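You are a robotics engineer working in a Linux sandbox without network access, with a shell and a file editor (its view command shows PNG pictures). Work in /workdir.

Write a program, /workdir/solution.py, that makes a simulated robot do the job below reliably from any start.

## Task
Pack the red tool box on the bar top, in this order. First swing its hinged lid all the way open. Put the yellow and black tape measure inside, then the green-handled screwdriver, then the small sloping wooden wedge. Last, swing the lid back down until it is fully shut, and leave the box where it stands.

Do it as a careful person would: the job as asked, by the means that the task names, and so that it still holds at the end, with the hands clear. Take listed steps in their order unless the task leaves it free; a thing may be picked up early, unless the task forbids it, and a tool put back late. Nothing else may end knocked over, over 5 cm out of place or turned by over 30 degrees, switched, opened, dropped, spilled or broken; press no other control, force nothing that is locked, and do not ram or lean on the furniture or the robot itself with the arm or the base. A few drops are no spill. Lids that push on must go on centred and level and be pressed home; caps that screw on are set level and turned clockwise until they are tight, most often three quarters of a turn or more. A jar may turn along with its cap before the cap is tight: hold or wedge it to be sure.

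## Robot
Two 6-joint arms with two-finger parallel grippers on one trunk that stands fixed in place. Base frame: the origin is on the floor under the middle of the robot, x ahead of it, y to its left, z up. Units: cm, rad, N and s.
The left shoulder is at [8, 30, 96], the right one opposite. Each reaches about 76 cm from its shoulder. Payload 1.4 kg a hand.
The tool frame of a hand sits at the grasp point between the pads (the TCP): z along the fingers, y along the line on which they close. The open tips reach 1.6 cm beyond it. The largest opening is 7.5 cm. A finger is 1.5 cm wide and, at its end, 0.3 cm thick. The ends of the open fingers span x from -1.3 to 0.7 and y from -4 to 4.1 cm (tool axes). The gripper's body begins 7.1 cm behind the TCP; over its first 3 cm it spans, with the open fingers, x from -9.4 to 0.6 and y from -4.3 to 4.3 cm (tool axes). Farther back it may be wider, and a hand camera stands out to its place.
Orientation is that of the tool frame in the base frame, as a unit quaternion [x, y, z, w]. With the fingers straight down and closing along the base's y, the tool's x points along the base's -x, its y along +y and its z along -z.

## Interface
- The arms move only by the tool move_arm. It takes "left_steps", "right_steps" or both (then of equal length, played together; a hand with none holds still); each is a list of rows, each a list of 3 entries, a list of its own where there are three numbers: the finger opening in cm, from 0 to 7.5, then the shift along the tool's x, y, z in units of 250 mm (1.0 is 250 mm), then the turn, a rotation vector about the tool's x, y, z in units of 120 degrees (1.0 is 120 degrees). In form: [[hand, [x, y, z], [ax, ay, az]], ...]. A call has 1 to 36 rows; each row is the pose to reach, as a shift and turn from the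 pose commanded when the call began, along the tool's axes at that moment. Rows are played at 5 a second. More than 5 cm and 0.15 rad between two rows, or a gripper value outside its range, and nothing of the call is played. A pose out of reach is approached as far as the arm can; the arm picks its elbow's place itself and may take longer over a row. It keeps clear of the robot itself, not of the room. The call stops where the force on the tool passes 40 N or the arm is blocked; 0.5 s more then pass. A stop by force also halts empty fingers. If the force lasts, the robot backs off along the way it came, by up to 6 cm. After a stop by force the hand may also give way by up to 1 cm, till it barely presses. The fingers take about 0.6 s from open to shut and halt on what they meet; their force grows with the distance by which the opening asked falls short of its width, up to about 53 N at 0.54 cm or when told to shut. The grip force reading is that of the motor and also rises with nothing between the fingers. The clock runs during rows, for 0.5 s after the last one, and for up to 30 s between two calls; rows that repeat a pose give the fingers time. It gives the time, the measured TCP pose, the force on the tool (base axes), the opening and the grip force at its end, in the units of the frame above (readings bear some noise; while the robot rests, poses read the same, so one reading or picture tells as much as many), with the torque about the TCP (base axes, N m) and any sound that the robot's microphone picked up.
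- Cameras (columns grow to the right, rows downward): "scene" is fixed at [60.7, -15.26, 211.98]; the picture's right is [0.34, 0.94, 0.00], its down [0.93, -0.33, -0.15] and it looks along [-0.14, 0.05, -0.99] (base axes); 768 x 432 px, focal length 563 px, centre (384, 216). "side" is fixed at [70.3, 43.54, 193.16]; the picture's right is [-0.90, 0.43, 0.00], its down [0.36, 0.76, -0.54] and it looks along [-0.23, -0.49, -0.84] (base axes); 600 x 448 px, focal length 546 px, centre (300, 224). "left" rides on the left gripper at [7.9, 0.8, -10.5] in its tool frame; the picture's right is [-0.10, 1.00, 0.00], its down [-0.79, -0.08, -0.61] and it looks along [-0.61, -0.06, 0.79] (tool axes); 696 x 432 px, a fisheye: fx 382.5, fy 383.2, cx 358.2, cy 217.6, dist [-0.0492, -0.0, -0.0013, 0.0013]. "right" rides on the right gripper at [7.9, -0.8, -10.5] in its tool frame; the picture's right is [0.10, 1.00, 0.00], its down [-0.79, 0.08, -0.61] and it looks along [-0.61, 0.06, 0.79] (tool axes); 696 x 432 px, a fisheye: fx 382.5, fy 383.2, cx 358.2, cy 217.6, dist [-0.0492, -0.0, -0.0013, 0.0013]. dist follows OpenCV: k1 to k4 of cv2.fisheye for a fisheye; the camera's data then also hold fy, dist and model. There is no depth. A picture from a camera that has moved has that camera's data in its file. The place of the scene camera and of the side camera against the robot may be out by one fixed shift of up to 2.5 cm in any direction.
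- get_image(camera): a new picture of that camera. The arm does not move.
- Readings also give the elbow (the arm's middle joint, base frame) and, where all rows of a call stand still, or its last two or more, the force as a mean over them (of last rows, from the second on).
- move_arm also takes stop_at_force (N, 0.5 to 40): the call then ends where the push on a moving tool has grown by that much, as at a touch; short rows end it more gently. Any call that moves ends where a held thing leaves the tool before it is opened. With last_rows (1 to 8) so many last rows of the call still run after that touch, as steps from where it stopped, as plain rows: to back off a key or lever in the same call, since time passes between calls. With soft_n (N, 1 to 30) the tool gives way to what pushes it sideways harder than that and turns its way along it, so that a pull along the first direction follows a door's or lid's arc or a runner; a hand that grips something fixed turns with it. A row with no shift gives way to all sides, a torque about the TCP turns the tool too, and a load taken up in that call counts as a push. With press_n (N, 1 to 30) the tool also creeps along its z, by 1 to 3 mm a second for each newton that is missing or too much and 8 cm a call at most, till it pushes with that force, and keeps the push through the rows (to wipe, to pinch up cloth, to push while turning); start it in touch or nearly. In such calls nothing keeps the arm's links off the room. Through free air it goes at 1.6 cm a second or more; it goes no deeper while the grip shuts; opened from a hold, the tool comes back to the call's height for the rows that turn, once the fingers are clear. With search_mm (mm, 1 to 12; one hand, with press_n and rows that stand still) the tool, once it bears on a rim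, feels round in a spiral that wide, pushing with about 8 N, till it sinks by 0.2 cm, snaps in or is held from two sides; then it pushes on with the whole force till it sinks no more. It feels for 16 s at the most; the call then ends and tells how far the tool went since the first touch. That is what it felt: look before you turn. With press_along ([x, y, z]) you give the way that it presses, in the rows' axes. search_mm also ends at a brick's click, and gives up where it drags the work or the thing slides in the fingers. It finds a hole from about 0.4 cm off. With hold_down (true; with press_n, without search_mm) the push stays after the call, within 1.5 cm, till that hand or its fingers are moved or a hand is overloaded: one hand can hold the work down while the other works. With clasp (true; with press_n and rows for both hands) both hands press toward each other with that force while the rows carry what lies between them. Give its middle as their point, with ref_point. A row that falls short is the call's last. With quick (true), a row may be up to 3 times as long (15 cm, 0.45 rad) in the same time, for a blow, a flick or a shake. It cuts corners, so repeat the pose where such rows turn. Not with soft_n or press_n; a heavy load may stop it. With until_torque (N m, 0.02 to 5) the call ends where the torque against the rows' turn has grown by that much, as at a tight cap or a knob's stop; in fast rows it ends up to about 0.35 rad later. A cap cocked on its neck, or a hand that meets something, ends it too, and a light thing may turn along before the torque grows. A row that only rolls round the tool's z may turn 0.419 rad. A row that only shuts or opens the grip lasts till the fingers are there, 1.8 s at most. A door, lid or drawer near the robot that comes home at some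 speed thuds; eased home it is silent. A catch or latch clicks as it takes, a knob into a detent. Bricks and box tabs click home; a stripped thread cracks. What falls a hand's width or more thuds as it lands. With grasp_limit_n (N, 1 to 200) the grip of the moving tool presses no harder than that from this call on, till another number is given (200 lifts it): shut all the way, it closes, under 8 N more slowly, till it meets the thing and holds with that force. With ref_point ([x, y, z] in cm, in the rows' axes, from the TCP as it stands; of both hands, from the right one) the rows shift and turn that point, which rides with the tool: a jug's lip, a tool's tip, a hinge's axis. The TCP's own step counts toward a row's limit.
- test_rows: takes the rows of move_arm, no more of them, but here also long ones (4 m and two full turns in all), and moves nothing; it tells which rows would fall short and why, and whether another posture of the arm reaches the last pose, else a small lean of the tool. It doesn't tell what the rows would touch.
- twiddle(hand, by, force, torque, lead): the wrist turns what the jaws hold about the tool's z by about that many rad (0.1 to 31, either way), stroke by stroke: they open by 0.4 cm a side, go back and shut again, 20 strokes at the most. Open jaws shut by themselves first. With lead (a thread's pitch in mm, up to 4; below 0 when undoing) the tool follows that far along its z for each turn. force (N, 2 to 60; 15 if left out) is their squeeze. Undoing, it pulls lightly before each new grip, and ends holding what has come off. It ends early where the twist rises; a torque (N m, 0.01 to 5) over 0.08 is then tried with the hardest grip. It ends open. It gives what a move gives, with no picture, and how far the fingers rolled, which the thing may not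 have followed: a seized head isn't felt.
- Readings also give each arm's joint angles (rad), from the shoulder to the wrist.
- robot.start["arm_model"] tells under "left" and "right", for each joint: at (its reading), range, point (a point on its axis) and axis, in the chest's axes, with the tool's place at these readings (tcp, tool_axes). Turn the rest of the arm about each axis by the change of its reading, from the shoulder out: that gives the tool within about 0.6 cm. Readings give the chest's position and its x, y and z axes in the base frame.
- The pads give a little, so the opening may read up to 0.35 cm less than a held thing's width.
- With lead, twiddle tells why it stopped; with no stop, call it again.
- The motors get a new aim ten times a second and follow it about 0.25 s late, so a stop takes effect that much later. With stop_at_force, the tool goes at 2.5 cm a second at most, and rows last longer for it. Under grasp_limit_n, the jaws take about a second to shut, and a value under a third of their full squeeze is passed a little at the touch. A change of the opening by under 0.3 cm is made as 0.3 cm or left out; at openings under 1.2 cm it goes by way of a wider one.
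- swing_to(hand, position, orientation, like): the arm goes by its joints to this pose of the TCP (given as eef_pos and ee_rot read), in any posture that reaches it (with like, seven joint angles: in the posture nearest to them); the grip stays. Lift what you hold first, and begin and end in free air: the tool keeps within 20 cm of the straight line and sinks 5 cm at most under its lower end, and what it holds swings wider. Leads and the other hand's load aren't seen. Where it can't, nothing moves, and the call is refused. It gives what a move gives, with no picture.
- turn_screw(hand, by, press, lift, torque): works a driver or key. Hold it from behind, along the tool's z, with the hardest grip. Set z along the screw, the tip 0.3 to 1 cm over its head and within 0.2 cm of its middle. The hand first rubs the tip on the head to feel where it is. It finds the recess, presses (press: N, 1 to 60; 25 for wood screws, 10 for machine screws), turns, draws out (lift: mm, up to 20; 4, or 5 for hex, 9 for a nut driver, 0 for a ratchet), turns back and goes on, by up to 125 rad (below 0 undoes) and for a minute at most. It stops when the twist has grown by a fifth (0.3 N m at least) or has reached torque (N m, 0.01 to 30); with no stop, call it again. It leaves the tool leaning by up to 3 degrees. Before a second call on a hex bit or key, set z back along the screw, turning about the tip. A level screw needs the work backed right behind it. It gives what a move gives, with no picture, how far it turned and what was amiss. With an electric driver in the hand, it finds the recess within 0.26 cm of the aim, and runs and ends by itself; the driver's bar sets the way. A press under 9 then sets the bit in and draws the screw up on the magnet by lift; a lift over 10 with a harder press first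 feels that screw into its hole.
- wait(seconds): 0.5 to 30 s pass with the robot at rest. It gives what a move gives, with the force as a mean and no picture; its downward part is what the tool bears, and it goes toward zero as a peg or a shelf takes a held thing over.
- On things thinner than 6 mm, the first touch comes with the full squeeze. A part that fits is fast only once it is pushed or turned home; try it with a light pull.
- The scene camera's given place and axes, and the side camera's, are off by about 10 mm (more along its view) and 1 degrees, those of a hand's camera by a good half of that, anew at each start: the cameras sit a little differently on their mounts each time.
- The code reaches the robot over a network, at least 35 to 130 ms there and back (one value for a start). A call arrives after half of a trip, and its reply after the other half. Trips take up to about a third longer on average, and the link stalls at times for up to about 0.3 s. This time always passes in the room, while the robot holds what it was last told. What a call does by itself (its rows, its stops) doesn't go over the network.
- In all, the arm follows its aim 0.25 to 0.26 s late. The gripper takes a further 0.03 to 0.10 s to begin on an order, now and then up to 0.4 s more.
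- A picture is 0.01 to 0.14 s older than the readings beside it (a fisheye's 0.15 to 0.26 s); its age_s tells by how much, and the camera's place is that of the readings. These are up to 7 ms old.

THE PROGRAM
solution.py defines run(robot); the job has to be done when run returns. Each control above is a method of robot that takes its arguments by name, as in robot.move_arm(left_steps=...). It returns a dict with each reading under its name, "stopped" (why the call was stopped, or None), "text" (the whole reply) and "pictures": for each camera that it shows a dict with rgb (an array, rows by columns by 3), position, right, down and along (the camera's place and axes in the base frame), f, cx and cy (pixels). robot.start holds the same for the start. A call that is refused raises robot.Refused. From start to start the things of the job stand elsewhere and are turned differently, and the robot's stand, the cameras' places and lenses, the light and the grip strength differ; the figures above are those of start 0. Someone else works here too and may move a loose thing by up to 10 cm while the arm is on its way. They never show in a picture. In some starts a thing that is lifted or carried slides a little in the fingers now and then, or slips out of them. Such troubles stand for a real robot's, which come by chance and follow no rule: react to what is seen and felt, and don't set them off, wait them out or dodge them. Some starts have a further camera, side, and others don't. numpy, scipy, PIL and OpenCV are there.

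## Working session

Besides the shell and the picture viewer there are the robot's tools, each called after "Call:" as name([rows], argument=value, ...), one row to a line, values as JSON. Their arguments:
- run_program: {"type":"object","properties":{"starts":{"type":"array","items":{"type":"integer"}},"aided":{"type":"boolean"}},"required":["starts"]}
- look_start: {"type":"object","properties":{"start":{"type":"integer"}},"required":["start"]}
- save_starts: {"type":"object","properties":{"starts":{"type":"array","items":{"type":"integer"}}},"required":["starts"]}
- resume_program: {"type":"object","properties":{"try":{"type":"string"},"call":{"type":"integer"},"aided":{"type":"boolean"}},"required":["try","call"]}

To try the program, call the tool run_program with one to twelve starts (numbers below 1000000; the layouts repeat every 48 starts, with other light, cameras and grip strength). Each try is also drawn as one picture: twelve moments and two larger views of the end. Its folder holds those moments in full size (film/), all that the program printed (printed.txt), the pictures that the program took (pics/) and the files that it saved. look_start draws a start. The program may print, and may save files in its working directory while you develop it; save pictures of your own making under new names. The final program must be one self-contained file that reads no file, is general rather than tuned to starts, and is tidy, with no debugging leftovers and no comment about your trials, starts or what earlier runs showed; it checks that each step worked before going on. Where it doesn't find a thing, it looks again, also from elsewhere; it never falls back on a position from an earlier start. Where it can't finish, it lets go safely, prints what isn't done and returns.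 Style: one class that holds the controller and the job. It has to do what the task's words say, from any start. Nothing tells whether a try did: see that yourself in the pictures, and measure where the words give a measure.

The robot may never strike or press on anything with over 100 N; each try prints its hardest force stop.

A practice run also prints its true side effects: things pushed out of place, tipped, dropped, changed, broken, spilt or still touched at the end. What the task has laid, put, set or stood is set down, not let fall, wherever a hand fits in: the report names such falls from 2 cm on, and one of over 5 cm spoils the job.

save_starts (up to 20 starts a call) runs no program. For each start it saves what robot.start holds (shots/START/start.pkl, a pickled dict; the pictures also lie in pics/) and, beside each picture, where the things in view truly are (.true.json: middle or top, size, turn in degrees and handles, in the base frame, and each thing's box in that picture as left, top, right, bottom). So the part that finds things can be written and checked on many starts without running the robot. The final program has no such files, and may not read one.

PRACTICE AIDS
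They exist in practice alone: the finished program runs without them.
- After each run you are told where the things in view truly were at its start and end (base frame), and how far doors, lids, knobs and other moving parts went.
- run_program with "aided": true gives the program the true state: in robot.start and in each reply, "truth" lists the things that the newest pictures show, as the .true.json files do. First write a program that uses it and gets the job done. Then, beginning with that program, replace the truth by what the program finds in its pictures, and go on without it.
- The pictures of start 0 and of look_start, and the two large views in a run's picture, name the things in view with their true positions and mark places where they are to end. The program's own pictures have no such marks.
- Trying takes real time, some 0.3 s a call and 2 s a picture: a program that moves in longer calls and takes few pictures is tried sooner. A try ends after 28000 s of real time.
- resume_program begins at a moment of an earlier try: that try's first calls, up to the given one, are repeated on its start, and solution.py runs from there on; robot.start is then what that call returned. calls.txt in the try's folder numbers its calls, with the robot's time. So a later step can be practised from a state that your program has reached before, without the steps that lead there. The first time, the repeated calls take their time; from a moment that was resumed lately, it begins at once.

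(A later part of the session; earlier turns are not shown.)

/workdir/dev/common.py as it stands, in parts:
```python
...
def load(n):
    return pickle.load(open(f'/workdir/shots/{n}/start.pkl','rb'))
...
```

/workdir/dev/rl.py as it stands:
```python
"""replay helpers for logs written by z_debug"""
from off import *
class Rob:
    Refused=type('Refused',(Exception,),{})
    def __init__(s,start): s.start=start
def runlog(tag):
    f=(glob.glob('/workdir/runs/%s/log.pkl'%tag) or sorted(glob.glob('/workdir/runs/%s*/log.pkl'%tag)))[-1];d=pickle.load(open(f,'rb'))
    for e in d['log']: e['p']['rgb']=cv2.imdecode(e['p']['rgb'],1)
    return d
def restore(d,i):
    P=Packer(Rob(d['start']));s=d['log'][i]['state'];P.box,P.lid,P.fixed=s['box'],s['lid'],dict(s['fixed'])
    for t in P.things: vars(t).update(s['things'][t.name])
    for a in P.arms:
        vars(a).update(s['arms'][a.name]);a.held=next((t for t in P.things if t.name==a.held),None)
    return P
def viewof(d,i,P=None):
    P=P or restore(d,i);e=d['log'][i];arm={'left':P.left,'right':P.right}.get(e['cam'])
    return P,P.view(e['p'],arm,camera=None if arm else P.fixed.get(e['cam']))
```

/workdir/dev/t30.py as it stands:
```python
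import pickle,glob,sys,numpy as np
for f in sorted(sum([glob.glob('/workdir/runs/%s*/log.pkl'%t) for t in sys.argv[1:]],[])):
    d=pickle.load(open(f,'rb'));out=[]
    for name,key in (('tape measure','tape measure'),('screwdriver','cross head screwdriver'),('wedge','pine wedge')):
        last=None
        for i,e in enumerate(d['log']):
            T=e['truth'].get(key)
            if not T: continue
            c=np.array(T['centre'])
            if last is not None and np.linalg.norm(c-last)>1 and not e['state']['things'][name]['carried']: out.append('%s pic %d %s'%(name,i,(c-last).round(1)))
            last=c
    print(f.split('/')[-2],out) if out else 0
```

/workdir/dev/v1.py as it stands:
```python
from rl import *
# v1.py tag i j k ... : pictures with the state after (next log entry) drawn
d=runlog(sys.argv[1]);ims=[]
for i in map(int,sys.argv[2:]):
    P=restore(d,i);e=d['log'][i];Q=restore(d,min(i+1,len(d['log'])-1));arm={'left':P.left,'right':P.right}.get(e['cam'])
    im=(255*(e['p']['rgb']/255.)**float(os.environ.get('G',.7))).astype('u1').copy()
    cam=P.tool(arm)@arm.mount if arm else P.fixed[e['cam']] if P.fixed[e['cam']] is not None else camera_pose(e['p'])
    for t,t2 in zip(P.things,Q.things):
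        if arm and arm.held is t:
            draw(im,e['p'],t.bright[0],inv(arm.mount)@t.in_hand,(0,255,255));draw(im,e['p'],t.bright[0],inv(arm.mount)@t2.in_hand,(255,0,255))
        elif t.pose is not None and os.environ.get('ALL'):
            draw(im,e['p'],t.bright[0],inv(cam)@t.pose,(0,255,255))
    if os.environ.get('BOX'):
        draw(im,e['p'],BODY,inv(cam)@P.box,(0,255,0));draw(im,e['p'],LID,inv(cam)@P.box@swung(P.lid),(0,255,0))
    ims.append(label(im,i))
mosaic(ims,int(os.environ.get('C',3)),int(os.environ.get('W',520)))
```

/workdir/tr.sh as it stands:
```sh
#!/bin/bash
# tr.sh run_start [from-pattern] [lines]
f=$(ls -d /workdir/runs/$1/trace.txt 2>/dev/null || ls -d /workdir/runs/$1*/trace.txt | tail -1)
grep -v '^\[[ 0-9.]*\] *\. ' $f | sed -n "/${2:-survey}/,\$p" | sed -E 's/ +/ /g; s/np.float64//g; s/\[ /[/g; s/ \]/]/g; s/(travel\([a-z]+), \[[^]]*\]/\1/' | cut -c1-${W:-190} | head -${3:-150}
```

```bash
cd /workdir/dev; python t30.py 020 021 024 025 027; tail -5 ../runs/027_start3002/printed.txt; head -c 1500 ../runs/027_start3002/calls.txt; python - <<'E'
import pickle
d=pickle.load(open('/workdir/runs/027_start3002/log.pkl','rb'))
print({k:(v if k not in('pictures','truth','arm_model') else '...') for k,v in d['start'].items()})
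E
```

```text
Done: the box is packed and shut.
calls 265 clock 590 cpu 130
1 0.9 s swing_to
2 2.9 s move_arm
3 3.7 s swing_to
4 5.8 s move_arm
5 8.8 s move_arm
6 8.9 s get_image
7 12.1 s move_arm
8 12.2 s get_image
9 12.4 s get_image
10 12.6 s get_image
11 18.2 s move_arm
12 18.3 s get_image
13 24.1 s move_arm
14 24.2 s get_image
15 28.1 s move_arm
16 28.2 s get_image
17 30.9 s move_arm
18 31.0 s get_image
19 33.8 s move_arm
20 37.5 s move_arm
21 37.6 s get_image
22 40.5 s move_arm
23 40.6 s get_image
24 44.0 s move_arm
25 50.7 s move_arm
26 50.8 s get_image
27 54.4 s move_arm
28 54.5 s get_image
29 59.0 s move_arm
30 59.2 s get_image
31 62.3 s move_arm
32 66.0 s move_arm
33 66.1 s get_image
34 68.8 s move_arm
35 69.0 s get_image
36 74.5 s move_arm
37 74.6 s get_image
38 78.1 s move_arm
39 91.1 s move_arm
40 96.5 s move_arm
41 96.6 s get_image
42 98.6 s move_arm
43 100.2 s move_arm
44 101.2 s move_arm
45 105.1 s move_arm
46 105.2 s get_image
47 106.4 s move_arm
48 107.2 s move_arm
49 107.3 s get_image
50 108.5 s move_arm
51 110.9 s move_arm
52 112.6 s move_arm
53 114.2 s move_arm
54 116.6 s move_arm
55 118.6 s move_arm
56 120.9 s move_arm
57 126.1 s move_arm
58 131.9 s move_arm
59 133.4 s move_arm
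60 134.8 s move_arm
61 134.9 s get_image
62 136.1 s move_arm
63 138.7 s move_arm
64 142.5 s move_arm
65 145.2 s move_arm
66 145.4 s get_image
67 148.4 s move_arm
68 148.5 s get_image
69 148.7 s get_image
70 149.0 s get_image
71 157.6 s move_arm
72 161.2 s move_arm
73 161.3 s get_image
74 163.2 s move_arm
75 164.1 s move_arm
76 164.2 s get_image
77 166.6 s {'stopped': None, 'text': 'clock: 0.0\nleft_eef_pos: [30.64, 29.79, 88.5]\nleft_ee_rot: [0.005, 1.0, -0.003, 0.003]\nleft_wrist_force: [-1.0, -0.1, 0.5]\nleft_ft_torque: [0.01, 0.02, 0.05]\nleft_gripper_width: 7.5\nleft_grip_force: 0.1\nleft_joint angles: [0.005, 0.136, 0.0, 2.065, 0.935, 1.566, -0.005]\nleft_elbow: [11.6, 29.99, 122.2]\nright_eef_pos: [39.83, -29.89, 88.43]\nright_ee_rot: [-0.005, 1.0, -0.001, 0.003]\nright_wrist_force: [-0.6, 0.1, 0.2]\nright_ft_torque: [-0.03, -0.03, 0.0]\nright_gripper_width: 7.5\nright_grip_force: 0.0\nright_joint angles: [0.005, 0.468, 0.0, 1.627, 1.042, 1.573, -0.005]\nright_elbow: [19.9, -29.9, 119.61]\nchest position: [0.02, 0.0, 96.01]\nchest axes: [[1.0, 0.0, 0.0], [0.0, 1.0, 0.0], [0.0, 0.0, 1.0]]', 'clock': 0.0, 'left_eef_pos': [30.64, 29.79, 88.5], 'left_ee_rot': [0.005, 1.0, -0.003, 0.003], 'left_wrist_force': [-1.0, -0.1, 0.5], 'left_ft_torque': [0.01, 0.02, 0.05], 'left_gripper_width': 7.5, 'left_grip_force': 0.1, 'left_joint angles': [0.005, 0.136, 0.0, 2.065, 0.935, 1.566, -0.005], 'left_elbow': [11.6, 29.99, 122.2], 'right_eef_pos': [39.83, -29.89, 88.43], 'right_ee_rot': [-0.005, 1.0, -0.001, 0.003], 'right_wrist_force': [-0.6, 0.1, 0.2], 'right_ft_torque': [-0.03, -0.03, 0.0], 'right_gripper_width': 7.5, 'right_grip_force': 0.0, 'right_joint angles': [0.005, 0.468, 0.0, 1.627, 1.042, 1.573, -0.005], 'right_elbow': [19.9, -29.9, 119.61], 'chest position': [0.02, 0.0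, 96.01], 'chest axes': [[1.0, 0.0, 0.0], [0.0, 1.0, 0.0], [0.0, 0.0, 1.0]], 'truth': '...', 'pictures': '...', 'arm_model': '...'}Traceback (most recent call last):
  File "/workdir/dev/t30.py", line 10, in <module>
    if last is not None and np.linalg.norm(c-last)>1 and not e['state']['things'][name]['carried']: out.append('%s pic %d %s'%(name,i,(c-last).round(1)))
                                                             ~~~~~~~~~~~~~~~~~~~~~~~~~~^^^^^^^^^^^
KeyError: 'carried'
```

```bash
cd /workdir/dev; sed -i "s/not e\['state'\]\['things'\]\[name\]\['carried'\]/not e['state']['things'][name].get('carried',e['state']['things'][name].get('in_hand') is not None)/" t30.py; python t30.py 020 021 024 025 027
```

```text
020_start2 ['tape measure pic 25 [ 1.2 -2.2  0. ]']
021_start1 ['tape measure pic 25 [ 5.9 -2.3  0. ]', 'tape measure pic 34 [5.5 0.3 0. ]', 'tape measure pic 43 [5.3 0.8 0. ]']
021_start15 ['tape measure pic 25 [ 2.7 -2.5  0. ]', 'tape measure pic 33 [ 0.7 -0.9  0. ]']
024_start1057 ['tape measure pic 25 [-7.8 10.4  0. ]']
024_start2031 ['tape measure pic 27 [-8.6  4.7  0. ]']
024_start3002 ['screwdriver pic 56 [0.8 2.6 0. ]', 'screwdriver pic 60 [0.9 1.7 0. ]']
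024_start4026 ['tape measure pic 25 [-15.6 -16.1   0. ]', 'tape measure pic 47 [1. 1. 0.]']
024_start5037 ['tape measure pic 25 [-5.  -3.7  0. ]']
024_start6029 ['tape measure pic 25 [-5.6 -2.4  0. ]', 'wedge pic 34 [10.6 -5.3  0. ]', 'wedge pic 52 [-0.9  5.  -0.7]']
025_start5037 ['tape measure pic 23 [-4.5 -4.   0. ]']
025_start6029 ['tape measure pic 23 [-4.4 -3.7  0. ]']
027_start3002 ['screwdriver pic 44 [1.8 5.6 0. ]']
027_start4026 ['tape measure pic 23 [-15.8 -18.6   0. ]']
```

```bash
cd /workdir; W=200 ./tr.sh 027_start3002 '> pack(screw' 36 | grep -vE 'landings|confirm'; cd dev;  ALL=1 BOX=1 C=3 W=460 OMP_NUM_THREADS=1 python v1.py 027_start3002 42 43 44; python - <<'E'
import pickle
d=pickle.load(open('/workdir/runs/027_start3002/log.pkl','rb'))
for i in (41,42,43,44): print(d['log'][i]['truth']['cross head screwdriver'])
E
```

```text
[130 267.1] > pack(screwdriver)
[130 267.1] > locate(screwdriver)
[131 267.1] picture 41 right
[131 267.1] = sight(view, screwdriver) -> True <[72.5 -37.01 90.48] z[0. -0. 1.]> yaw -34 s1.12 | err [-0.35 -0.67 -0.32] 1 deg 
[131 267.1] < locate -> None <[72.5 -37.01 90.48] z[0. -0. 1.]> yaw -34 s1.12 | err [-0.35 -0.67 -0.32] 1 deg 
[131 267.1] > plan(screwdriver, [])
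[131 267.1] < plan -> move(right direct cost 9.6) (13s cpu)
[131 267.1] > pick(right, screwdriver, n=1 [4.07])
[132 294.6] = grip(right, 4.90) -> None miss [-0.16 0.08 0.12 -0. 0. 0.] w 4.90 
[133 298.7] = travel(right) -> True miss [-0.04 -0.08 0.11 0. 0. 0.] w 4.90 
[134 298.7] picture 42 right
[134 298.7] = sight(view, screwdriver) -> True <[71.68 -36.87 91.23] z[0. -0. 1.]> yaw -31 s1.07 | err [-1.17 -0.53 0.43] 2 deg 
[135 300.6] = slide(right, <[65.88 -37.34 95.38] z[0.76 0.15 -0.63]>) -> True miss [-0.11 -0.11 -0. 0. -0. -0.] w 4.90 
[135 300.6] = settle(right, [0.25, 0.3, 0.25], 8) -> True miss [-0.11 -0.11 -0. 0. -0. -0.] w 4.90 
[136 300.6] picture 43 right
[136 300.6] = sight(view, screwdriver) -> True <[71.71 -36.86 91.14] z[0. -0. 1.]> yaw -32 s1.06 | err [-1.14 -0.51 0.34] 1 deg 
[137 302.6] = slide(right, <[67.81 -36.95 93.71] z[0.76 0.15 -0.63]>, 0.90) -> True miss [-0.03 -0.03 0.18 -0. 0. 0.] w 4.90 
[138 304.5] = slide(right, <[69.47 -36.63 92.32] z[0.76 0.15 -0.63]>, 0.90) -> True miss [-0.01 -0. 0.04 0. 0.01 0.] w 4.90 
[138 304.5] = settle(right, [0.4, 1, 0.2], 2) -> True miss [-0.01 -0. 0.04 0. 0.01 0.] w 4.90 
[139 306.1] = grip(right, 0) -> None miss [0.9 -0.35 0.27 0. 0.03 0.] w 0.00 
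[139 306.1] > release(right, 4.90)
[141 309.4] = grip(right, 4.90) -> None miss [0.24 -0.14 0.18 -0. 0.01 -0.01] w 4.90 
[141 309.4] < release -> None 
[142 311.8] = slide(right, <[64.38 -37.61 96.55] z[0.76 0.15 -0.63]>) -> True miss [-0.57 0.14 -0.18 0. -0.02 -0.] w 4.90 
[142 311.8] < pick -> False 
[142 311.8] > locate(screwdriver)
[143 311.8] picture 44 right
[143 311.8] = sight(view, screwdriver) -> True <[73.24 -33.05 91.05] z[-0. 0. 1.]> yaw -8 s0.83 | err [-0.88 -0.87 0.25] 1 deg 
[143 311.8] < locate -> None <[73.24 -33.05 91.05] z[-0. 0. 1.]> yaw -8 s0.83 | err [-0.88 -0.87 0.25] 1 deg 
[143 311.8] > plan(screwdriver, [])
{'name': 'cross head screwdriver', 'centre': [75.7, -38.2, 90.8], 'size': [22.0, 2.6, 2.6], 'yaw': -33.0, 'tilt': 0, 'foot_top_z': [89.5, 92.0], 'at': 131}
{'name': 'cross head screwdriver', 'centre': [75.7, -38.2, 90.8], 'size': [22.0, 2.6, 2.6], 'yaw': -33.0, 'tilt': 0, 'foot_top_z': [89.5, 92.0], 'at': 134}
{'name': 'cross head screwdriver', 'centre': [75.7, -38.2, 90.8], 'size': [22.0, 2.6, 2.6], 'yaw': -33.0, 'tilt': 0, 'foot_top_z': [89.5, 92.0], 'at': 136}
{'name': 'cross head screwdriver', 'centre': [77.5, -32.6, 90.8], 'size': [22.0, 2.6, 2.6], 'yaw': -7.0, 'tilt': 45, 'foot_top_z': [89.0, 92.6], 'at': 143}
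```

View /workdir/dev/c.jpg

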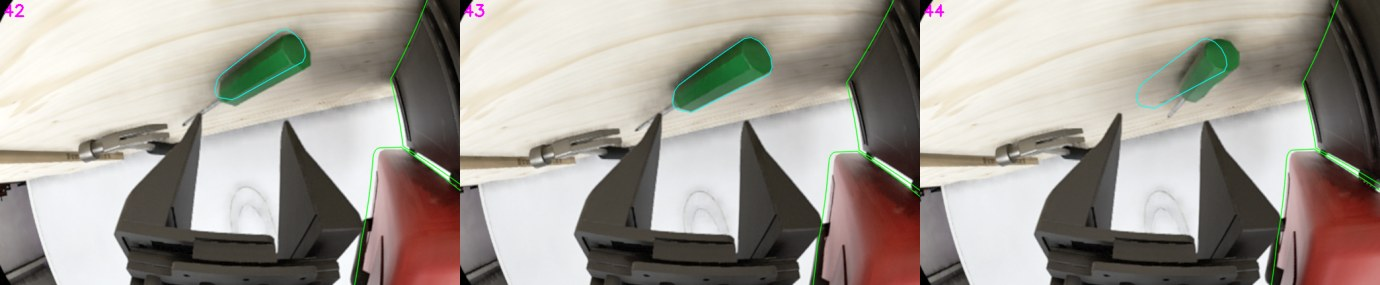

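Call:
run_program(starts=[100001,200002,300003,400004,500005,600006,700007,800008,900009,110010])

```text
start 100001: the program ran to its end; ended at 448 s after 198 calls; force stops 0; side effects: none; picture: runs/028_start100001/film.png
truly, at the start (base frame, cm): tool box lid middle [64.5, 2.1, 106.2], turned to -0.0 degrees (shut 0.0, open 105.0); tape measure middle [49.8, 32.5, 91.7], turned 38.0 degrees; tool box middle [64.6, 2.0, 95.6], turned -150.0 degrees; cross head screwdriver middle [50.8, -31.6, 90.8], turned -108.0 degrees; pine wedge middle [50.0, 18.3, 92.0], turned 30.0 degrees; cooler door lock middle [45.1, -27.0, 85.1], turned to 0.0 degrees (shut 90.0, open 0.0); tape measure lock middle [52.7, 36.3, 91.7], slid to 0.0 (shut 0.0, open 1.3); mixer bottle middle [63.0, -22.0, 70.4], turned -50.0 degrees; drink can middle [67.9, -30.3, 65.4], turned -90.0 degrees; dishwasher start button middle [45.0, 63.0, 81.9], slid to -0.0 (shut 0.0, open 0.2); cooler can door middle [47.2, -26.4, 49.4], turned to 0.0 degrees (shut 0.0, open 100.0)
truly, at the end (base frame, cm): tool box lid middle [64.7, 1.9, 106.2], turned to -0.0 degrees (shut 0.0, open 105.0); tape measure middle [67.4, 3.3, 92.1], turned 8.0 degrees; tool box middle [64.8, 1.8, 95.6], turned -150.0 degrees; cross head screwdriver middle [58.4, -1.7, 91.2], turned -109.0 degrees; pine wedge middle [60.1, -4.9, 93.5], turned -21.0 degrees; cooler door lock middle [45.1, -27.0, 85.1], turned to 0.0 degrees (shut 90.0, open 0.0); dishwasher start button middle [45.0, 63.0, 81.9], slid to -0.0 (shut 0.0, open 0.2)
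truly, parts that move: tool box lid turns from 0 (shut) to 105 (open) degrees: -0 at the start, -0 to 105 on the way, -0 at the end; cooler door lock turns from 90 (shut) to 0 (open) degrees: 0 at the start, 0 to 0 on the way, 0 at the end; tape measure lock slides from 0 (shut) to 13 (open) mm: 0 at the start, 0 to 0 on the way, 0 at the end; dishwasher start button slides from 0 (shut) to 2 (open) mm: -0 at the start, -0 to -0 on the way, -0 at the end; cooler can door turns from 0 (shut) to 100 (open) degrees: 0 at the start, 0 to 0 on the way, 0 at the end; tape hook slides from 0 (shut) to 600 (open) mm: -0 at the start, -0 to -0 on the way, -0 at the end; cancel button slides from 0 (shut) to 2 (open) mm: -0 at the start, -0 to -0 on the way, -0 at the end; cooler third wine rack slides from 0 (shut) to 300 (open) mm: 0 at the start, 0 to 0 on the way, 0 at the end
Done: the box is packed and shut.
calls 198 clock 448 cpu 93

start 200002: the program ran to its end; ended at 563 s after 237 calls; force stops 0; side effects: none; picture: runs/028_start200002/film.png
truly, at the start (base frame, cm): tool box lid middle [62.9, -1.0, 106.2], turned to -0.0 degrees (shut 0.0, open 105.0); tape measure middle [53.7, 26.4, 91.7], turned -132.0 degrees; tool box middle [63.0, -1.1, 95.6], turned -150.0 degrees; cross head screwdriver middle [60.5, -39.6, 90.8], turned -44.0 degrees; pine wedge middle [48.4, 15.2, 92.0], turned 30.0 degrees; cooler door lock middle [40.1, -22.0, 85.1], turned to 0.0 degrees (shut 90.0, open 0.0); tape hook middle [48.2, 25.5, 91.7], slid to -0.0 (shut 0.0, open 60.0); tape measure lock middle [51.5, 22.2, 91.7], slid to 0.0 (shut 0.0, open 1.3); mixer bottle middle [58.0, -17.0, 70.4], turned -50.0 degrees; dishwasher start button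 middle [40.0, 68.0, 81.9], slid to -0.0 (shut 0.0, open 0.2); drink can middle [62.9, -25.3, 65.4], turned -90.0 degrees; cooler can door middle [42.2, -21.4, 49.4], turned to 0.0 degrees (shut 0.0, open 100.0)
truly, at the end (base frame, cm): tool box lid middle [63.0, -1.0, 106.2], turned to -0.0 degrees (shut 0.0, open 105.0); tape measure middle [67.2, -3.4, 92.1], turned -178.0 degrees; tool box middle [63.0, -1.1, 95.6], turned -150.0 degrees; cross head screwdriver middle [63.1, 5.6, 91.2], turned 26.0 degrees; pine wedge middle [55.5, -9.9, 92.4], turned -117.0 degrees; cooler door lock middle [40.1, -22.0, 85.1], turned to 0.0 degrees (shut 90.0, open 0.0)
truly, parts that move: tool box lid turns from 0 (shut) to 105 (open) degrees: -0 at the start, -0 to 105 on the way, -0 at the end; cooler door lock turns from 90 (shut) to 0 (open) degrees: 0 at the start, 0 to 0 on the way, 0 at the end; tape hook slides from 0 (shut) to 600 (open) mm: -0 at the start, -0 to -0 on the way, -0 at the end; tape measure lock slides from 0 (shut) to 13 (open) mm: 0 at the start, 0 to 0 on the way, 0 at the end; dishwasher start button slides from 0 (shut) to 2 (open) mm: -0 at the start, -0 to -0 on the way, -0 at the end; cooler can door turns from 0 (shut) to 100 (open) degrees: 0 at the start, 0 to 0 on the way, 0 at the end; cooler top wine rack slides from 0 (shut) to 300 (open) mm: 0 at the start, 0 to 0 on the way, 0 at the end; cooler fourth wine rack slides from 0 (shut) to 300 (open) mm: 0 at the start, 0 to 0 on the way, 0 at the end
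Done: the box is packed and shut.
calls 237 clock 563 cpu 128

start 300003: the program ran to its end; ended at 500 s after 222 calls; force stops 0; side effects: none; picture: runs/028_start300003/film.png
truly, at the start (base frame, cm): tool box lid middle [67.9, -10.8, 106.2], turned to -0.0 degrees (shut 0.0, open 105.0); tape measure middle [55.5, 28.8, 91.7], turned 142.0 degrees; tool box middle [68.0, -10.9, 95.6], turned -150.0 degrees; cross head screwdriver middle [73.2, -41.3, 90.8], turned -3.0 degrees; pine wedge middle [53.4, 5.4, 92.0], turned 30.0 degrees; dishwasher start button middle [45.0, 33.0, 81.9], slid to -0.0 (shut 0.0, open 0.2); tape measure lock middle [51.1, 30.7, 91.7], slid to 0.0 (shut 0.0, open 1.3); cancel button middle [45.0, 42.5, 81.5], slid to -0.0 (shut 0.0, open 0.2); rinse program button middle [45.0, 47.5, 81.5], slid to -0.0 (shut 0.0, open 0.2); rapid program button middle [45.0, 49.8, 81.5], slid to -0.0 (shut 0.0, open 0.2); glass program button middle [45.0, 52.2, 81.5], slid to -0.0 (shut 0.0, open 0.2); eco program button middle [45.0, 54.5, 81.5], slid to -0.0 (shut 0.0, open 0.2); cooler door lock middle [45.1, -57.0, 85.1], turned to 0.0 degrees (shut 90.0, open 0.0); normal program button middle [45.0, 56.8, 81.5], slid to -0.0 (shut 0.0, open 0.2); heavy program button middle [45.0, 59.2, 81.5], slid to -0.0 (shut 0.0, open 0.2); pine lath middle [73.8, 42.5, 89.7], turned -97.0 degrees
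truly, at the end (base frame, cm): tool box lid middle [68.0, -10.9, 106.2], turned to -0.0 degrees (shut 0.0, open 105.0); tape measure middle [68.0, -13.8, 92.1], turned -175.0 degrees; tool box middle [68.0, -11.0, 95.6], turned -150.0 degrees; cross head screwdriver middle [68.3, -18.7, 91.2], turned 25.0 degrees; pine wedge middle [64.1, -7.8, 94.8], turned 57.0 degrees; dishwasher start button middle [45.0, 33.0, 81.9], slid to -0.0 (shut 0.0, open 0.2); cancel button middle [45.0, 42.5, 81.5], slid to -0.0 (shut 0.0, open 0.2); rinse program button middle [45.0, 47.5, 81.5], slid to -0.0 (shut 0.0, open 0.2); rapid program button middle [45.0, 49.8, 81.5], slid to -0.0 (shut 0.0, open 0.2); glass program button middle [45.0, 52.2, 81.5], slid to -0.0 (shut 0.0, open 0.2); cooler door lock middle [45.1, -57.0, 85.1], turned to 0.0 degrees (shut 90.0, open 0.0); eco program button middle [45.0, 54.5, 81.5], slid to -0.0 (shut 0.0, open 0.2); normal program button middle [45.0, 56.8, 81.5], slid to -0.0 (shut 0.0, open 0.2); heavy program button middle [45.0, 59.2, 81.5], slid to -0.0 (shut 0.0, open 0.2); tape measure lock middle [63.4, -15.4, 92.1], slid to 0.0 (shut 0.0, open 1.3)
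truly, parts that move: tool box lid turns from 0 (shut) to 105 (open) degrees: -0 at the start, -0 to 105 on the way, -0 at the end; dishwasher start button slides from 0 (shut) to 2 (open) mm: -0 at the start, -0 to -0 on the way, -0 at the end; tape measure lock slides from 0 (shut) to 13 (open) mm: 0 at the start, 0 to 0 on the way, 0 at the end; cancel button slides from 0 (shut) to 2 (open) mm: -0 at the start, -0 to -0 on the way, -0 at the end; rinse program button slides from 0 (shut) to 2 (open) mm: -0 at the start, -0 to -0 on the way, -0 at the end; rapid program button slides from 0 (shut) to 2 (open) mm: -0 at the start, -0 to -0 on the way, -0 at the end; glass program button slides from 0 (shut) to 2 (open) mm: -0 at the start, -0 to -0 on the way, -0 at the end; eco program button slides from 0 (shut) to 2 (open) mm: -0 at the start, -0 to -0 on the way, -0 at the end
Done: the box is packed and shut.
calls 222 clock 500 cpu 93

start 400004: the program ran to its end; ended at 495 s after 211 calls; force stops 0; side effects: none; picture: runs/028_start400004/film.png
truly, at the start (base frame, cm): tool box lid middle [57.9, -8.0, 106.2], turned to -0.0 degrees (shut 0.0, open 105.0); tape measure middle [40.0, 30.4, 91.7], turned 46.0 degrees; tool box middle [58.0, -8.1, 95.6], turned -150.0 degrees; cross head screwdriver middle [54.1, -38.6, 90.8], turned 3.0 degrees; pine wedge middle [43.4, 8.2, 92.0], turned 30.0 degrees; cooler door lock middle [35.1, -27.0, 85.1], turned to 0.0 degrees (shut 90.0, open 0.0); tape measure lock middle [42.4, 34.5, 91.7], slid to 0.0 (shut 0.0, open 1.3); dishwasher start button middle [35.0, 63.0, 81.9], slid to -0.0 (shut 0.0, open 0.2); tape hook middle [45.5, 31.0, 91.7], slid to -0.0 (shut 0.0, open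 60.0); mixer bottle middle [53.0, -22.0, 70.4], turned -50.0 degrees; cancel button middle [35.0, 72.5, 81.5], slid to -0.0 (shut 0.0, open 0.2); rinse program button middle [35.0, 77.5, 81.5], slid to -0.0 (shut 0.0, open 0.2); cooler can door middle [37.2, -26.4, 49.4], turned to 0.0 degrees (shut 0.0, open 100.0); rapid program button middle [35.0, 79.8, 81.5], slid to -0.0 (shut 0.0, open 0.2); glass program button middle [35.0, 82.2, 81.5], slid to -0.0 (shut 0.0, open 0.2)
truly, at the end (base frame, cm): tool box lid middle [58.0, -8.0, 106.2], turned to -0.0 degrees (shut 0.0, open 105.0); tape measure middle [66.7, -6.3, 92.1], turned 21.0 degrees; tool box middle [58.0, -8.1, 95.6], turned -150.0 degrees; pine wedge middle [54.6, -10.8, 92.4], turned 3.0 degrees; cooler door lock middle [35.1, -27.0, 85.1], turned to 0.0 degrees (shut 90.0, open 0.0)
truly, parts that move: tool box lid turns from 0 (shut) to 105 (open) degrees: -0 at the start, -0 to 105 on the way, -0 at the end; cooler door lock turns from 90 (shut) to 0 (open) degrees: 0 at the start, 0 to 0 on the way, 0 at the end; tape measure lock slides from 0 (shut) to 13 (open) mm: 0 at the start, 0 to 0 on the way, 0 at the end; dishwasher start button slides from 0 (shut) to 2 (open) mm: -0 at the start, -0 to -0 on the way, -0 at the end; tape hook slides from 0 (shut) to 600 (open) mm: -0 at the start, -0 to -0 on the way, -0 at the end; cancel button slides from 0 (shut) to 2 (open) mm: -0 at the start, -0 to -0 on the way, -0 at the end; rinse program button slides from 0 (shut) to 2 (open) mm: -0 at the start, -0 to -0 on the way, -0 at the end; cooler can door turns from 0 (shut) to 100 (open) degrees: 0 at the start, 0 to 0 on the way, 0 at the end
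Done: the box is packed and shut.
calls 211 clock 495 cpu 104

start 500005: the program ran to its end; ended at 400 s after 172 calls; force stops 0; side effects: none; picture: runs/028_start500005/film.png
truly, at the start (base frame, cm): tool box lid middle [59.5, 2.1, 106.2], turned to -0.0 degrees (shut 0.0, open 105.0); tape measure middle [59.4, 38.3, 91.7], turned 5.0 degrees; tool box middle [59.6, 2.0, 95.6], turned -150.0 degrees; cross head screwdriver middle [62.8, -39.0, 90.8], turned -37.0 degrees; pine wedge middle [45.0, 18.3, 92.0], turned 30.0 degrees; cooler door lock middle [40.1, -27.0, 85.1], turned to 0.0 degrees (shut 90.0, open 0.0); tape hook middle [64.0, 35.2, 91.7], slid to -0.0 (shut 0.0, open 60.0); mixer bottle middle [58.0, -22.0, 70.4], turned -50.0 degrees; tape measure lock middle [63.9, 39.9, 91.7], slid to 0.0 (shut 0.0, open 1.3); dishwasher start button middle [40.0, 63.0, 81.9], slid to -0.0 (shut 0.0, open 0.2); drink can middle [62.9, -30.3, 65.4], turned -90.0 degrees; cooler can door middle [42.2, -26.4, 49.4], turned to 0.0 degrees (shut 0.0, open 100.0); beer bottle middle [61.1, 12.2, 64.9], turned -90.0 degrees
truly, at the end (base frame, cm): tool box lid middle [59.7, 2.0, 106.2], turned to -0.0 degrees (shut 0.0, open 105.0); tape measure middle [68.1, 6.3, 92.1], turned 8.0 degrees; tool box middle [59.7, 1.9, 95.6], turned -150.0 degrees; cross head screwdriver middle [66.9, 0.1, 92.6], turned 24.0 degrees; pine wedge middle [56.2, 2.0, 92.4], turned 13.0 degrees; cooler door lock middle [40.1, -27.0, 85.1], turned to 0.0 degrees (shut 90.0, open 0.0)
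truly, parts that move: tool box lid turns from 0 (shut) to 105 (open) degrees: -0 at the start, -0 to 105 on the way, -0 at the end; cooler door lock turns from 90 (shut) to 0 (open) degrees: 0 at the start, 0 to 0 on the way, 0 at the end; tape hook slides from 0 (shut) to 600 (open) mm: -0 at the start, -0 to -0 on the way, -0 at the end; tape measure lock slides from 0 (shut) to 13 (open) mm: 0 at the start, 0 to 0 on the way, 0 at the end; dishwasher start button slides from 0 (shut) to 2 (open) mm: -0 at the start, -0 to -0 on the way, -0 at the end; cooler can door turns from 0 (shut) to 100 (open) degrees: 0 at the start, 0 to 0 on the way, 0 at the end; cooler top wine rack slides from 0 (shut) to 300 (open) mm: 0 at the start, 0 to 0 on the way, 0 at the end; half driven screw slides from 0 (shut) to 16 (open) mm: 9.6 at the start, 9.6 to 9.6 on the way, 9.6 at the end
Done: the box is packed and shut.
calls 172 clock 400 cpu 71

start 600006: the program ran to its end; ended at 460 s after 210 calls; force stops 0; side effects: none; picture: runs/028_start600006/film.png
truly, at the start (base frame, cm): tool box lid middle [57.9, 1.6, 106.2], turned to -0.0 degrees (shut 0.0, open 105.0); tape measure middle [61.8, 30.3, 91.7], turned 25.0 degrees; tool box middle [58.0, 1.5, 95.6], turned -150.0 degrees; cross head screwdriver middle [52.5, -30.2, 90.8], turned 31.0 degrees; pine wedge middle [43.4, 17.8, 92.0], turned 30.0 degrees; cooler door lock middle [35.1, -32.0, 85.1], turned to 0.0 degrees (shut 90.0, open 0.0); dishwasher start button middle [35.0, 58.0, 81.9], slid to -0.0 (shut 0.0, open 0.2); mixer bottle middle [53.0, -27.0, 70.4], turned -50.0 degrees; tape measure lock middle [65.5, 33.3, 91.7], slid to 0.0 (shut 0.0, open 1.3); tape hook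 middle [67.2, 28.9, 91.7], slid to -0.0 (shut 0.0, open 60.0); cancel button middle [35.0, 67.5, 81.5], slid to -0.0 (shut 0.0, open 0.2); cooler can door middle [37.2, -31.4, 49.4], turned to 0.0 degrees (shut 0.0, open 100.0); beer bottle middle [56.1, 7.2, 64.9], turned -90.0 degrees; rinse program button middle [35.0, 72.4, 81.5], slid to -0.0 (shut 0.0, open 0.2)
truly, at the end (base frame, cm): tool box lid middle [58.1, 1.4, 106.2], turned to -0.0 degrees (shut 0.0, open 105.0); tape measure middle [64.2, 4.5, 92.1], turned 6.0 degrees; tool box middle [58.1, 1.4, 95.6], turned -150.0 degrees; cross head screwdriver middle [66.3, 0.2, 93.0], turned 27.0 degrees; pine wedge middle [54.9, 1.3, 92.4], turned 59.0 degrees; cooler door lock middle [35.1, -32.0, 85.1], turned to 0.0 degrees (shut 90.0, open 0.0)
truly, parts that move: tool box lid turns from 0 (shut) to 105 (open) degrees: -0 at the start, -0 to 105 on the way, -0 at the end; cooler door lock turns from 90 (shut) to 0 (open) degrees: 0 at the start, 0 to 0 on the way, 0 at the end; dishwasher start button slides from 0 (shut) to 2 (open) mm: -0 at the start, -0 to -0 on the way, -0 at the end; tape measure lock slides from 0 (shut) to 13 (open) mm: 0 at the start, 0 to 0 on the way, 0 at the end; tape hook slides from 0 (shut) to 600 (open) mm: -0 at the start, -0 to -0 on the way, -0 at the end; cancel button slides from 0 (shut) to 2 (open) mm: -0 at the start, -0 to -0 on the way, -0 at the end; cooler can door turns from 0 (shut) to 100 (open) degrees: 0 at the start, 0 to 0 on the way, 0 at the end; rinse program button slides from 0 (shut) to 2 (open) mm: -0 at the start, -0 to -0 on the way, -0 at the end
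Done: the box is packed and shut.
calls 210 clock 460 cpu 94

start 700007: the program ran to its end; ended at 431 s after 196 calls; force stops 0; side effects: none; picture: runs/028_start700007/film.png
truly, at the start (base frame, cm): tool box lid middle [57.9, 13.4, 106.2], turned to -0.0 degrees (shut 0.0, open 105.0); tape measure middle [53.9, 47.6, 91.7], turned -40.0 degrees; tool box middle [58.0, 13.3, 95.6], turned -150.0 degrees; cross head screwdriver middle [56.7, -23.0, 90.8], turned 42.0 degrees; pine wedge middle [43.4, 29.6, 92.0], turned 30.0 degrees; cooler door lock middle [35.1, -27.0, 85.1], turned to 0.0 degrees (shut 90.0, open 0.0); tape hook middle [54.9, 42.2, 91.7], slid to -0.0 (shut 0.0, open 60.0); tape measure lock middle [58.2, 45.6, 91.7], slid to 0.0 (shut 0.0, open 1.3); dishwasher start button middle [35.0, 63.0, 81.9], slid to -0.0 (shut 0.0, open 0.2); cooler can door middle [37.2, -26.4, 49.4], turned to 0.0 degrees (shut 0.0, open 100.0); cancel button middle [35.0, 72.5, 81.5], slid to -0.0 (shut 0.0, open 0.2); plywood offcut middle [67.5, -55.5, 90.4], turned -87.0 degrees
truly, at the end (base frame, cm): tool box lid middle [58.0, 13.3, 106.2], turned to -0.0 degrees (shut 0.0, open 105.0); tape measure middle [68.0, 16.1, 92.1], turned 2.0 degrees; tool box middle [58.1, 13.2, 95.6], turned -150.0 degrees; cross head screwdriver middle [61.1, 20.0, 91.2], turned 23.0 degrees; pine wedge middle [56.3, 11.0, 92.4], turned 11.0 degrees; cooler door lock middle [35.1, -27.0, 85.1], turned to 0.0 degrees (shut 90.0, open 0.0)
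truly, parts that move: tool box lid turns from 0 (shut) to 105 (open) degrees: -0 at the start, -0 to 105 on the way, -0 at the end; cooler door lock turns from 90 (shut) to 0 (open) degrees: 0 at the start, 0 to 0 on the way, 0 at the end; tape hook slides from 0 (shut) to 600 (open) mm: -0 at the start, -0 to -0 on the way, -0 at the end; tape measure lock slides from 0 (shut) to 13 (open) mm: 0 at the start, 0 to 0 on the way, 0 at the end; dishwasher start button slides from 0 (shut) to 2 (open) mm: -0 at the start, -0 to -0 on the way, -0 at the end; cooler can door turns from 0 (shut) to 100 (open) degrees: 0 at the start, 0 to 0 on the way, 0 at the end; cancel button slides from 0 (shut) to 2 (open) mm: -0 at the start, -0 to -0 on the way, -0 at the end; cooler top wine rack slides from 0 (shut) to 300 (open) mm: 0 at the start, 0 to 0 on the way, 0 at the end
Done: the box is packed and shut.
calls 196 clock 431 cpu 82

start 800008: the program ran to its end; ended at 672 s after 261 calls; force stops 0; side effects: none; picture: runs/028_start800008/film.png
truly, at the start (base frame, cm): tool box lid middle [62.9, 17.9, 106.2], turned to -0.0 degrees (shut 0.0, open 105.0); tape measure middle [47.9, 55.9, 91.7], turned 169.0 degrees; tool box middle [63.0, 17.8, 95.6], turned -150.0 degrees; cross head screwdriver middle [68.0, -15.4, 90.8], turned -8.0 degrees; pine wedge middle [48.4, 34.1, 92.0], turned 30.0 degrees; cooler door lock middle [40.1, -27.0, 85.1], turned to 0.0 degrees (shut 90.0, open 0.0); tape measure lock middle [43.1, 55.6, 91.7], slid to 0.0 (shut 0.0, open 1.3); tape hook middle [44.3, 60.2, 91.7], slid to -0.0 (shut 0.0, open 60.0); mixer bottle middle [58.0, -22.0, 70.4], turned -50.0 degrees; dishwasher start button middle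 [40.0, 63.0, 81.9], slid to -0.0 (shut 0.0, open 0.2); drink can middle [62.9, -30.3, 65.4], turned -90.0 degrees; cooler can door middle [42.2, -26.4, 49.4], turned to 0.0 degrees (shut 0.0, open 100.0); cancel button middle [40.0, 72.5, 81.5], slid to -0.0 (shut 0.0, open 0.2); beer bottle middle [61.1, 12.2, 64.9], turned -90.0 degrees
truly, at the end (base frame, cm): tool box lid middle [62.9, 17.9, 106.2], turned to -0.0 degrees (shut 0.0, open 105.0); tape measure middle [67.6, 17.1, 92.1], turned 175.0 degrees; tool box middle [63.0, 17.8, 95.6], turned -150.0 degrees; cross head screwdriver middle [63.2, 22.4, 91.2], turned 47.0 degrees; pine wedge middle [59.2, 11.8, 94.0], turned -13.0 degrees; cooler door lock middle [40.1, -27.0, 85.1], turned to 0.0 degrees (shut 90.0, open 0.0)
truly, parts that move: tool box lid turns from 0 (shut) to 105 (open) degrees: -0 at the start, -0 to 105 on the way, -0 at the end; cooler door lock turns from 90 (shut) to 0 (open) degrees: 0 at the start, 0 to 0 on the way, 0 at the end; tape measure lock slides from 0 (shut) to 13 (open) mm: 0 at the start, 0 to 0 on the way, 0 at the end; tape hook slides from 0 (shut) to 600 (open) mm: -0 at the start, -0 to -0 on the way, -0 at the end; dishwasher start button slides from 0 (shut) to 2 (open) mm: -0 at the start, -0 to -0 on the way, -0 at the end; cooler can door turns from 0 (shut) to 100 (open) degrees: 0 at the start, 0 to 0 on the way, 0 at the end; cancel button slides from 0 (shut) to 2 (open) mm: -0 at the start, -0 to -0 on the way, -0 at the end; cooler top wine rack slides from 0 (shut) to 300 (open) mm: 0 at the start, 0 to 0 on the way, 0 at the end
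Done: the box is packed and shut.
calls 261 clock 672 cpu 283

start 900009: the program ran to its end; ended at 527 s after 216 calls; force stops 0; side effects: none; picture: runs/028_start900009/film.png
truly, at the start (base frame, cm): tool box lid middle [62.9, -6.3, 106.2], turned to -0.0 degrees (shut 0.0, open 105.0); tape measure middle [43.8, 26.2, 91.7], turned 93.0 degrees; tool box middle [63.0, -6.4, 95.6], turned -150.0 degrees; cross head screwdriver middle [44.3, -47.9, 90.8], turned -91.0 degrees; pine wedge middle [48.4, 9.9, 92.0], turned 30.0 degrees; tape measure lock middle [42.4, 30.8, 91.7], slid to 0.0 (shut 0.0, open 1.3); dishwasher start button middle [40.0, 38.0, 81.9], slid to -0.0 (shut 0.0, open 0.2); tape hook middle [47.1, 30.7, 91.7], slid to -0.0 (shut 0.0, open 60.0); cooler door lock middle [40.1, -52.0, 85.1], turned to 0.0 degrees (shut 90.0, open 0.0); cancel button middle [40.0, 47.5, 81.5], slid to -0.0 (shut 0.0, open 0.2); rinse program button middle [40.0, 52.5, 81.5], slid to -0.0 (shut 0.0, open 0.2); rapid program button middle [40.0, 54.8, 81.5], slid to -0.0 (shut 0.0, open 0.2); glass program button middle [40.0, 57.2, 81.5], slid to -0.0 (shut 0.0, open 0.2); eco program button middle [40.0, 59.5, 81.5], slid to -0.0 (shut 0.0, open 0.2); normal program button middle [40.0, 61.8, 81.5], slid to -0.0 (shut 0.0, open 0.2); heavy program button middle [40.0, 64.2, 81.5], slid to -0.0 (shut 0.0, open 0.2)
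truly, at the end (base frame, cm): tool box lid middle [63.0, -6.3, 106.2], turned to -0.0 degrees (shut 0.0, open 105.0); tape measure middle [64.5, -9.5, 92.1], turned -175.0 degrees; tool box middle [63.0, -6.4, 95.6], turned -150.0 degrees; cross head screwdriver middle [66.2, 2.1, 91.2], turned 29.0 degrees; pine wedge middle [54.3, -14.1, 92.4], turned -62.0 degrees; dishwasher start button middle [40.0, 38.0, 81.9], slid to -0.0 (shut 0.0, open 0.2); cooler door lock middle [40.1, -52.0, 85.1], turned to 0.0 degrees (shut 90.0, open 0.0); cancel button middle [40.0, 47.5, 81.5], slid to -0.0 (shut 0.0, open 0.2); rinse program button middle [40.0, 52.5, 81.5], slid to -0.0 (shut 0.0, open 0.2)
truly, parts that move: tool box lid turns from 0 (shut) to 105 (open) degrees: -0 at the start, -0 to 105 on the way, -0 at the end; tape measure lock slides from 0 (shut) to 13 (open) mm: 0 at the start, 0 to 0 on the way, 0 at the end; dishwasher start button slides from 0 (shut) to 2 (open) mm: -0 at the start, -0 to -0 on the way, -0 at the end; tape hook slides from 0 (shut) to 600 (open) mm: -0 at the start, -0 to -0 on the way, -0 at the end; cooler door lock turns from 90 (shut) to 0 (open) degrees: 0 at the start, 0 to 0 on the way, 0 at the end; cancel button slides from 0 (shut) to 2 (open) mm: -0 at the start, -0 to -0 on the way, -0 at the end; rinse program button slides from 0 (shut) to 2 (open) mm: -0 at the start, -0 to -0 on the way, -0 at the end; rapid program button slides from 0 (shut) to 2 (open) mm: -0 at the start, -0 to -0 on the way, -0 at the end
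Done: the box is packed and shut.
calls 216 clock 527 cpu 106

start 110010: the program ran to its end; ended at 508 s after 218 calls; force stops 0; side effects: none; picture: runs/028_start110010/film.png
truly, at the start (base frame, cm): tool box lid middle [62.9, 19.6, 106.2], turned to -0.0 degrees (shut 0.0, open 105.0); tape measure middle [59.8, 59.6, 91.7], turned -69.0 degrees; tool box middle [63.0, 19.5, 95.6], turned -150.0 degrees; cross head screwdriver middle [47.0, -13.8, 90.8], turned 61.0 degrees; pine wedge middle [48.4, 35.8, 92.0], turned 30.0 degrees; cooler door lock middle [40.1, -27.0, 85.1], turned to 0.0 degrees (shut 90.0, open 0.0); mixer bottle middle [58.0, -22.0, 70.4], turned -50.0 degrees; dishwasher start button middle [40.0, 63.0, 81.9], slid to -0.0 (shut 0.0, open 0.2); tape hook middle [58.1, 54.3, 91.7], slid to -0.0 (shut 0.0, open 60.0); drink can middle [62.9, -30.3, 65.4], turned -90.0 degrees; cooler can door middle [42.2, -26.4, 49.4], turned to 0.0 degrees (shut 0.0, open 100.0); tape measure lock middle [62.6, 55.7, 91.7], slid to 0.0 (shut 0.0, open 1.3); cancel button middle [40.0, 72.5, 81.5], slid to -0.0 (shut 0.0, open 0.2); beer bottle middle [61.1, 12.2, 64.9], turned -90.0 degrees
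truly, at the end (base frame, cm): tool box lid middle [62.9, 19.5, 106.2], turned to -0.0 degrees (shut 0.0, open 105.0); tape measure middle [68.3, 19.1, 92.1], turned -4.0 degrees; tool box middle [63.0, 19.5, 95.6], turned -150.0 degrees; cross head screwdriver middle [59.0, 14.2, 91.2], turned 179.0 degrees; pine wedge middle [58.9, 19.9, 92.4], turned 39.0 degrees; cooler door lock middle [40.1, -27.0, 85.1], turned to 0.0 degrees (shut 90.0, open 0.0)
truly, parts that move: tool box lid turns from 0 (shut) to 105 (open) degrees: -0 at the start, -0 to 105 on the way, -0 at the end; cooler door lock turns from 90 (shut) to 0 (open) degrees: 0 at the start, 0 to 0 on the way, 0 at the end; dishwasher start button slides from 0 (shut) to 2 (open) mm: -0 at the start, -0 to -0 on the way, -0 at the end; tape hook slides from 0 (shut) to 600 (open) mm: -0 at the start, -0 to -0 on the way, -0 at the end; cooler can door turns from 0 (shut) to 100 (open) degrees: 0 at the start, 0 to 0 on the way, 0 at the end; tape measure lock slides from 0 (shut) to 13 (open) mm: 0 at the start, 0 to 0 on the way, 0 at the end; cancel button slides from 0 (shut) to 2 (open) mm: -0 at the start, -0 to -0 on the way, -0 at the end; cooler top wine rack slides from 0 (shut) to 300 (open) mm: 0 at the start, 0 to 0 on the way, 0 at the end
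Done: the box is packed and shut.
calls 218 clock 508 cpu 98
```

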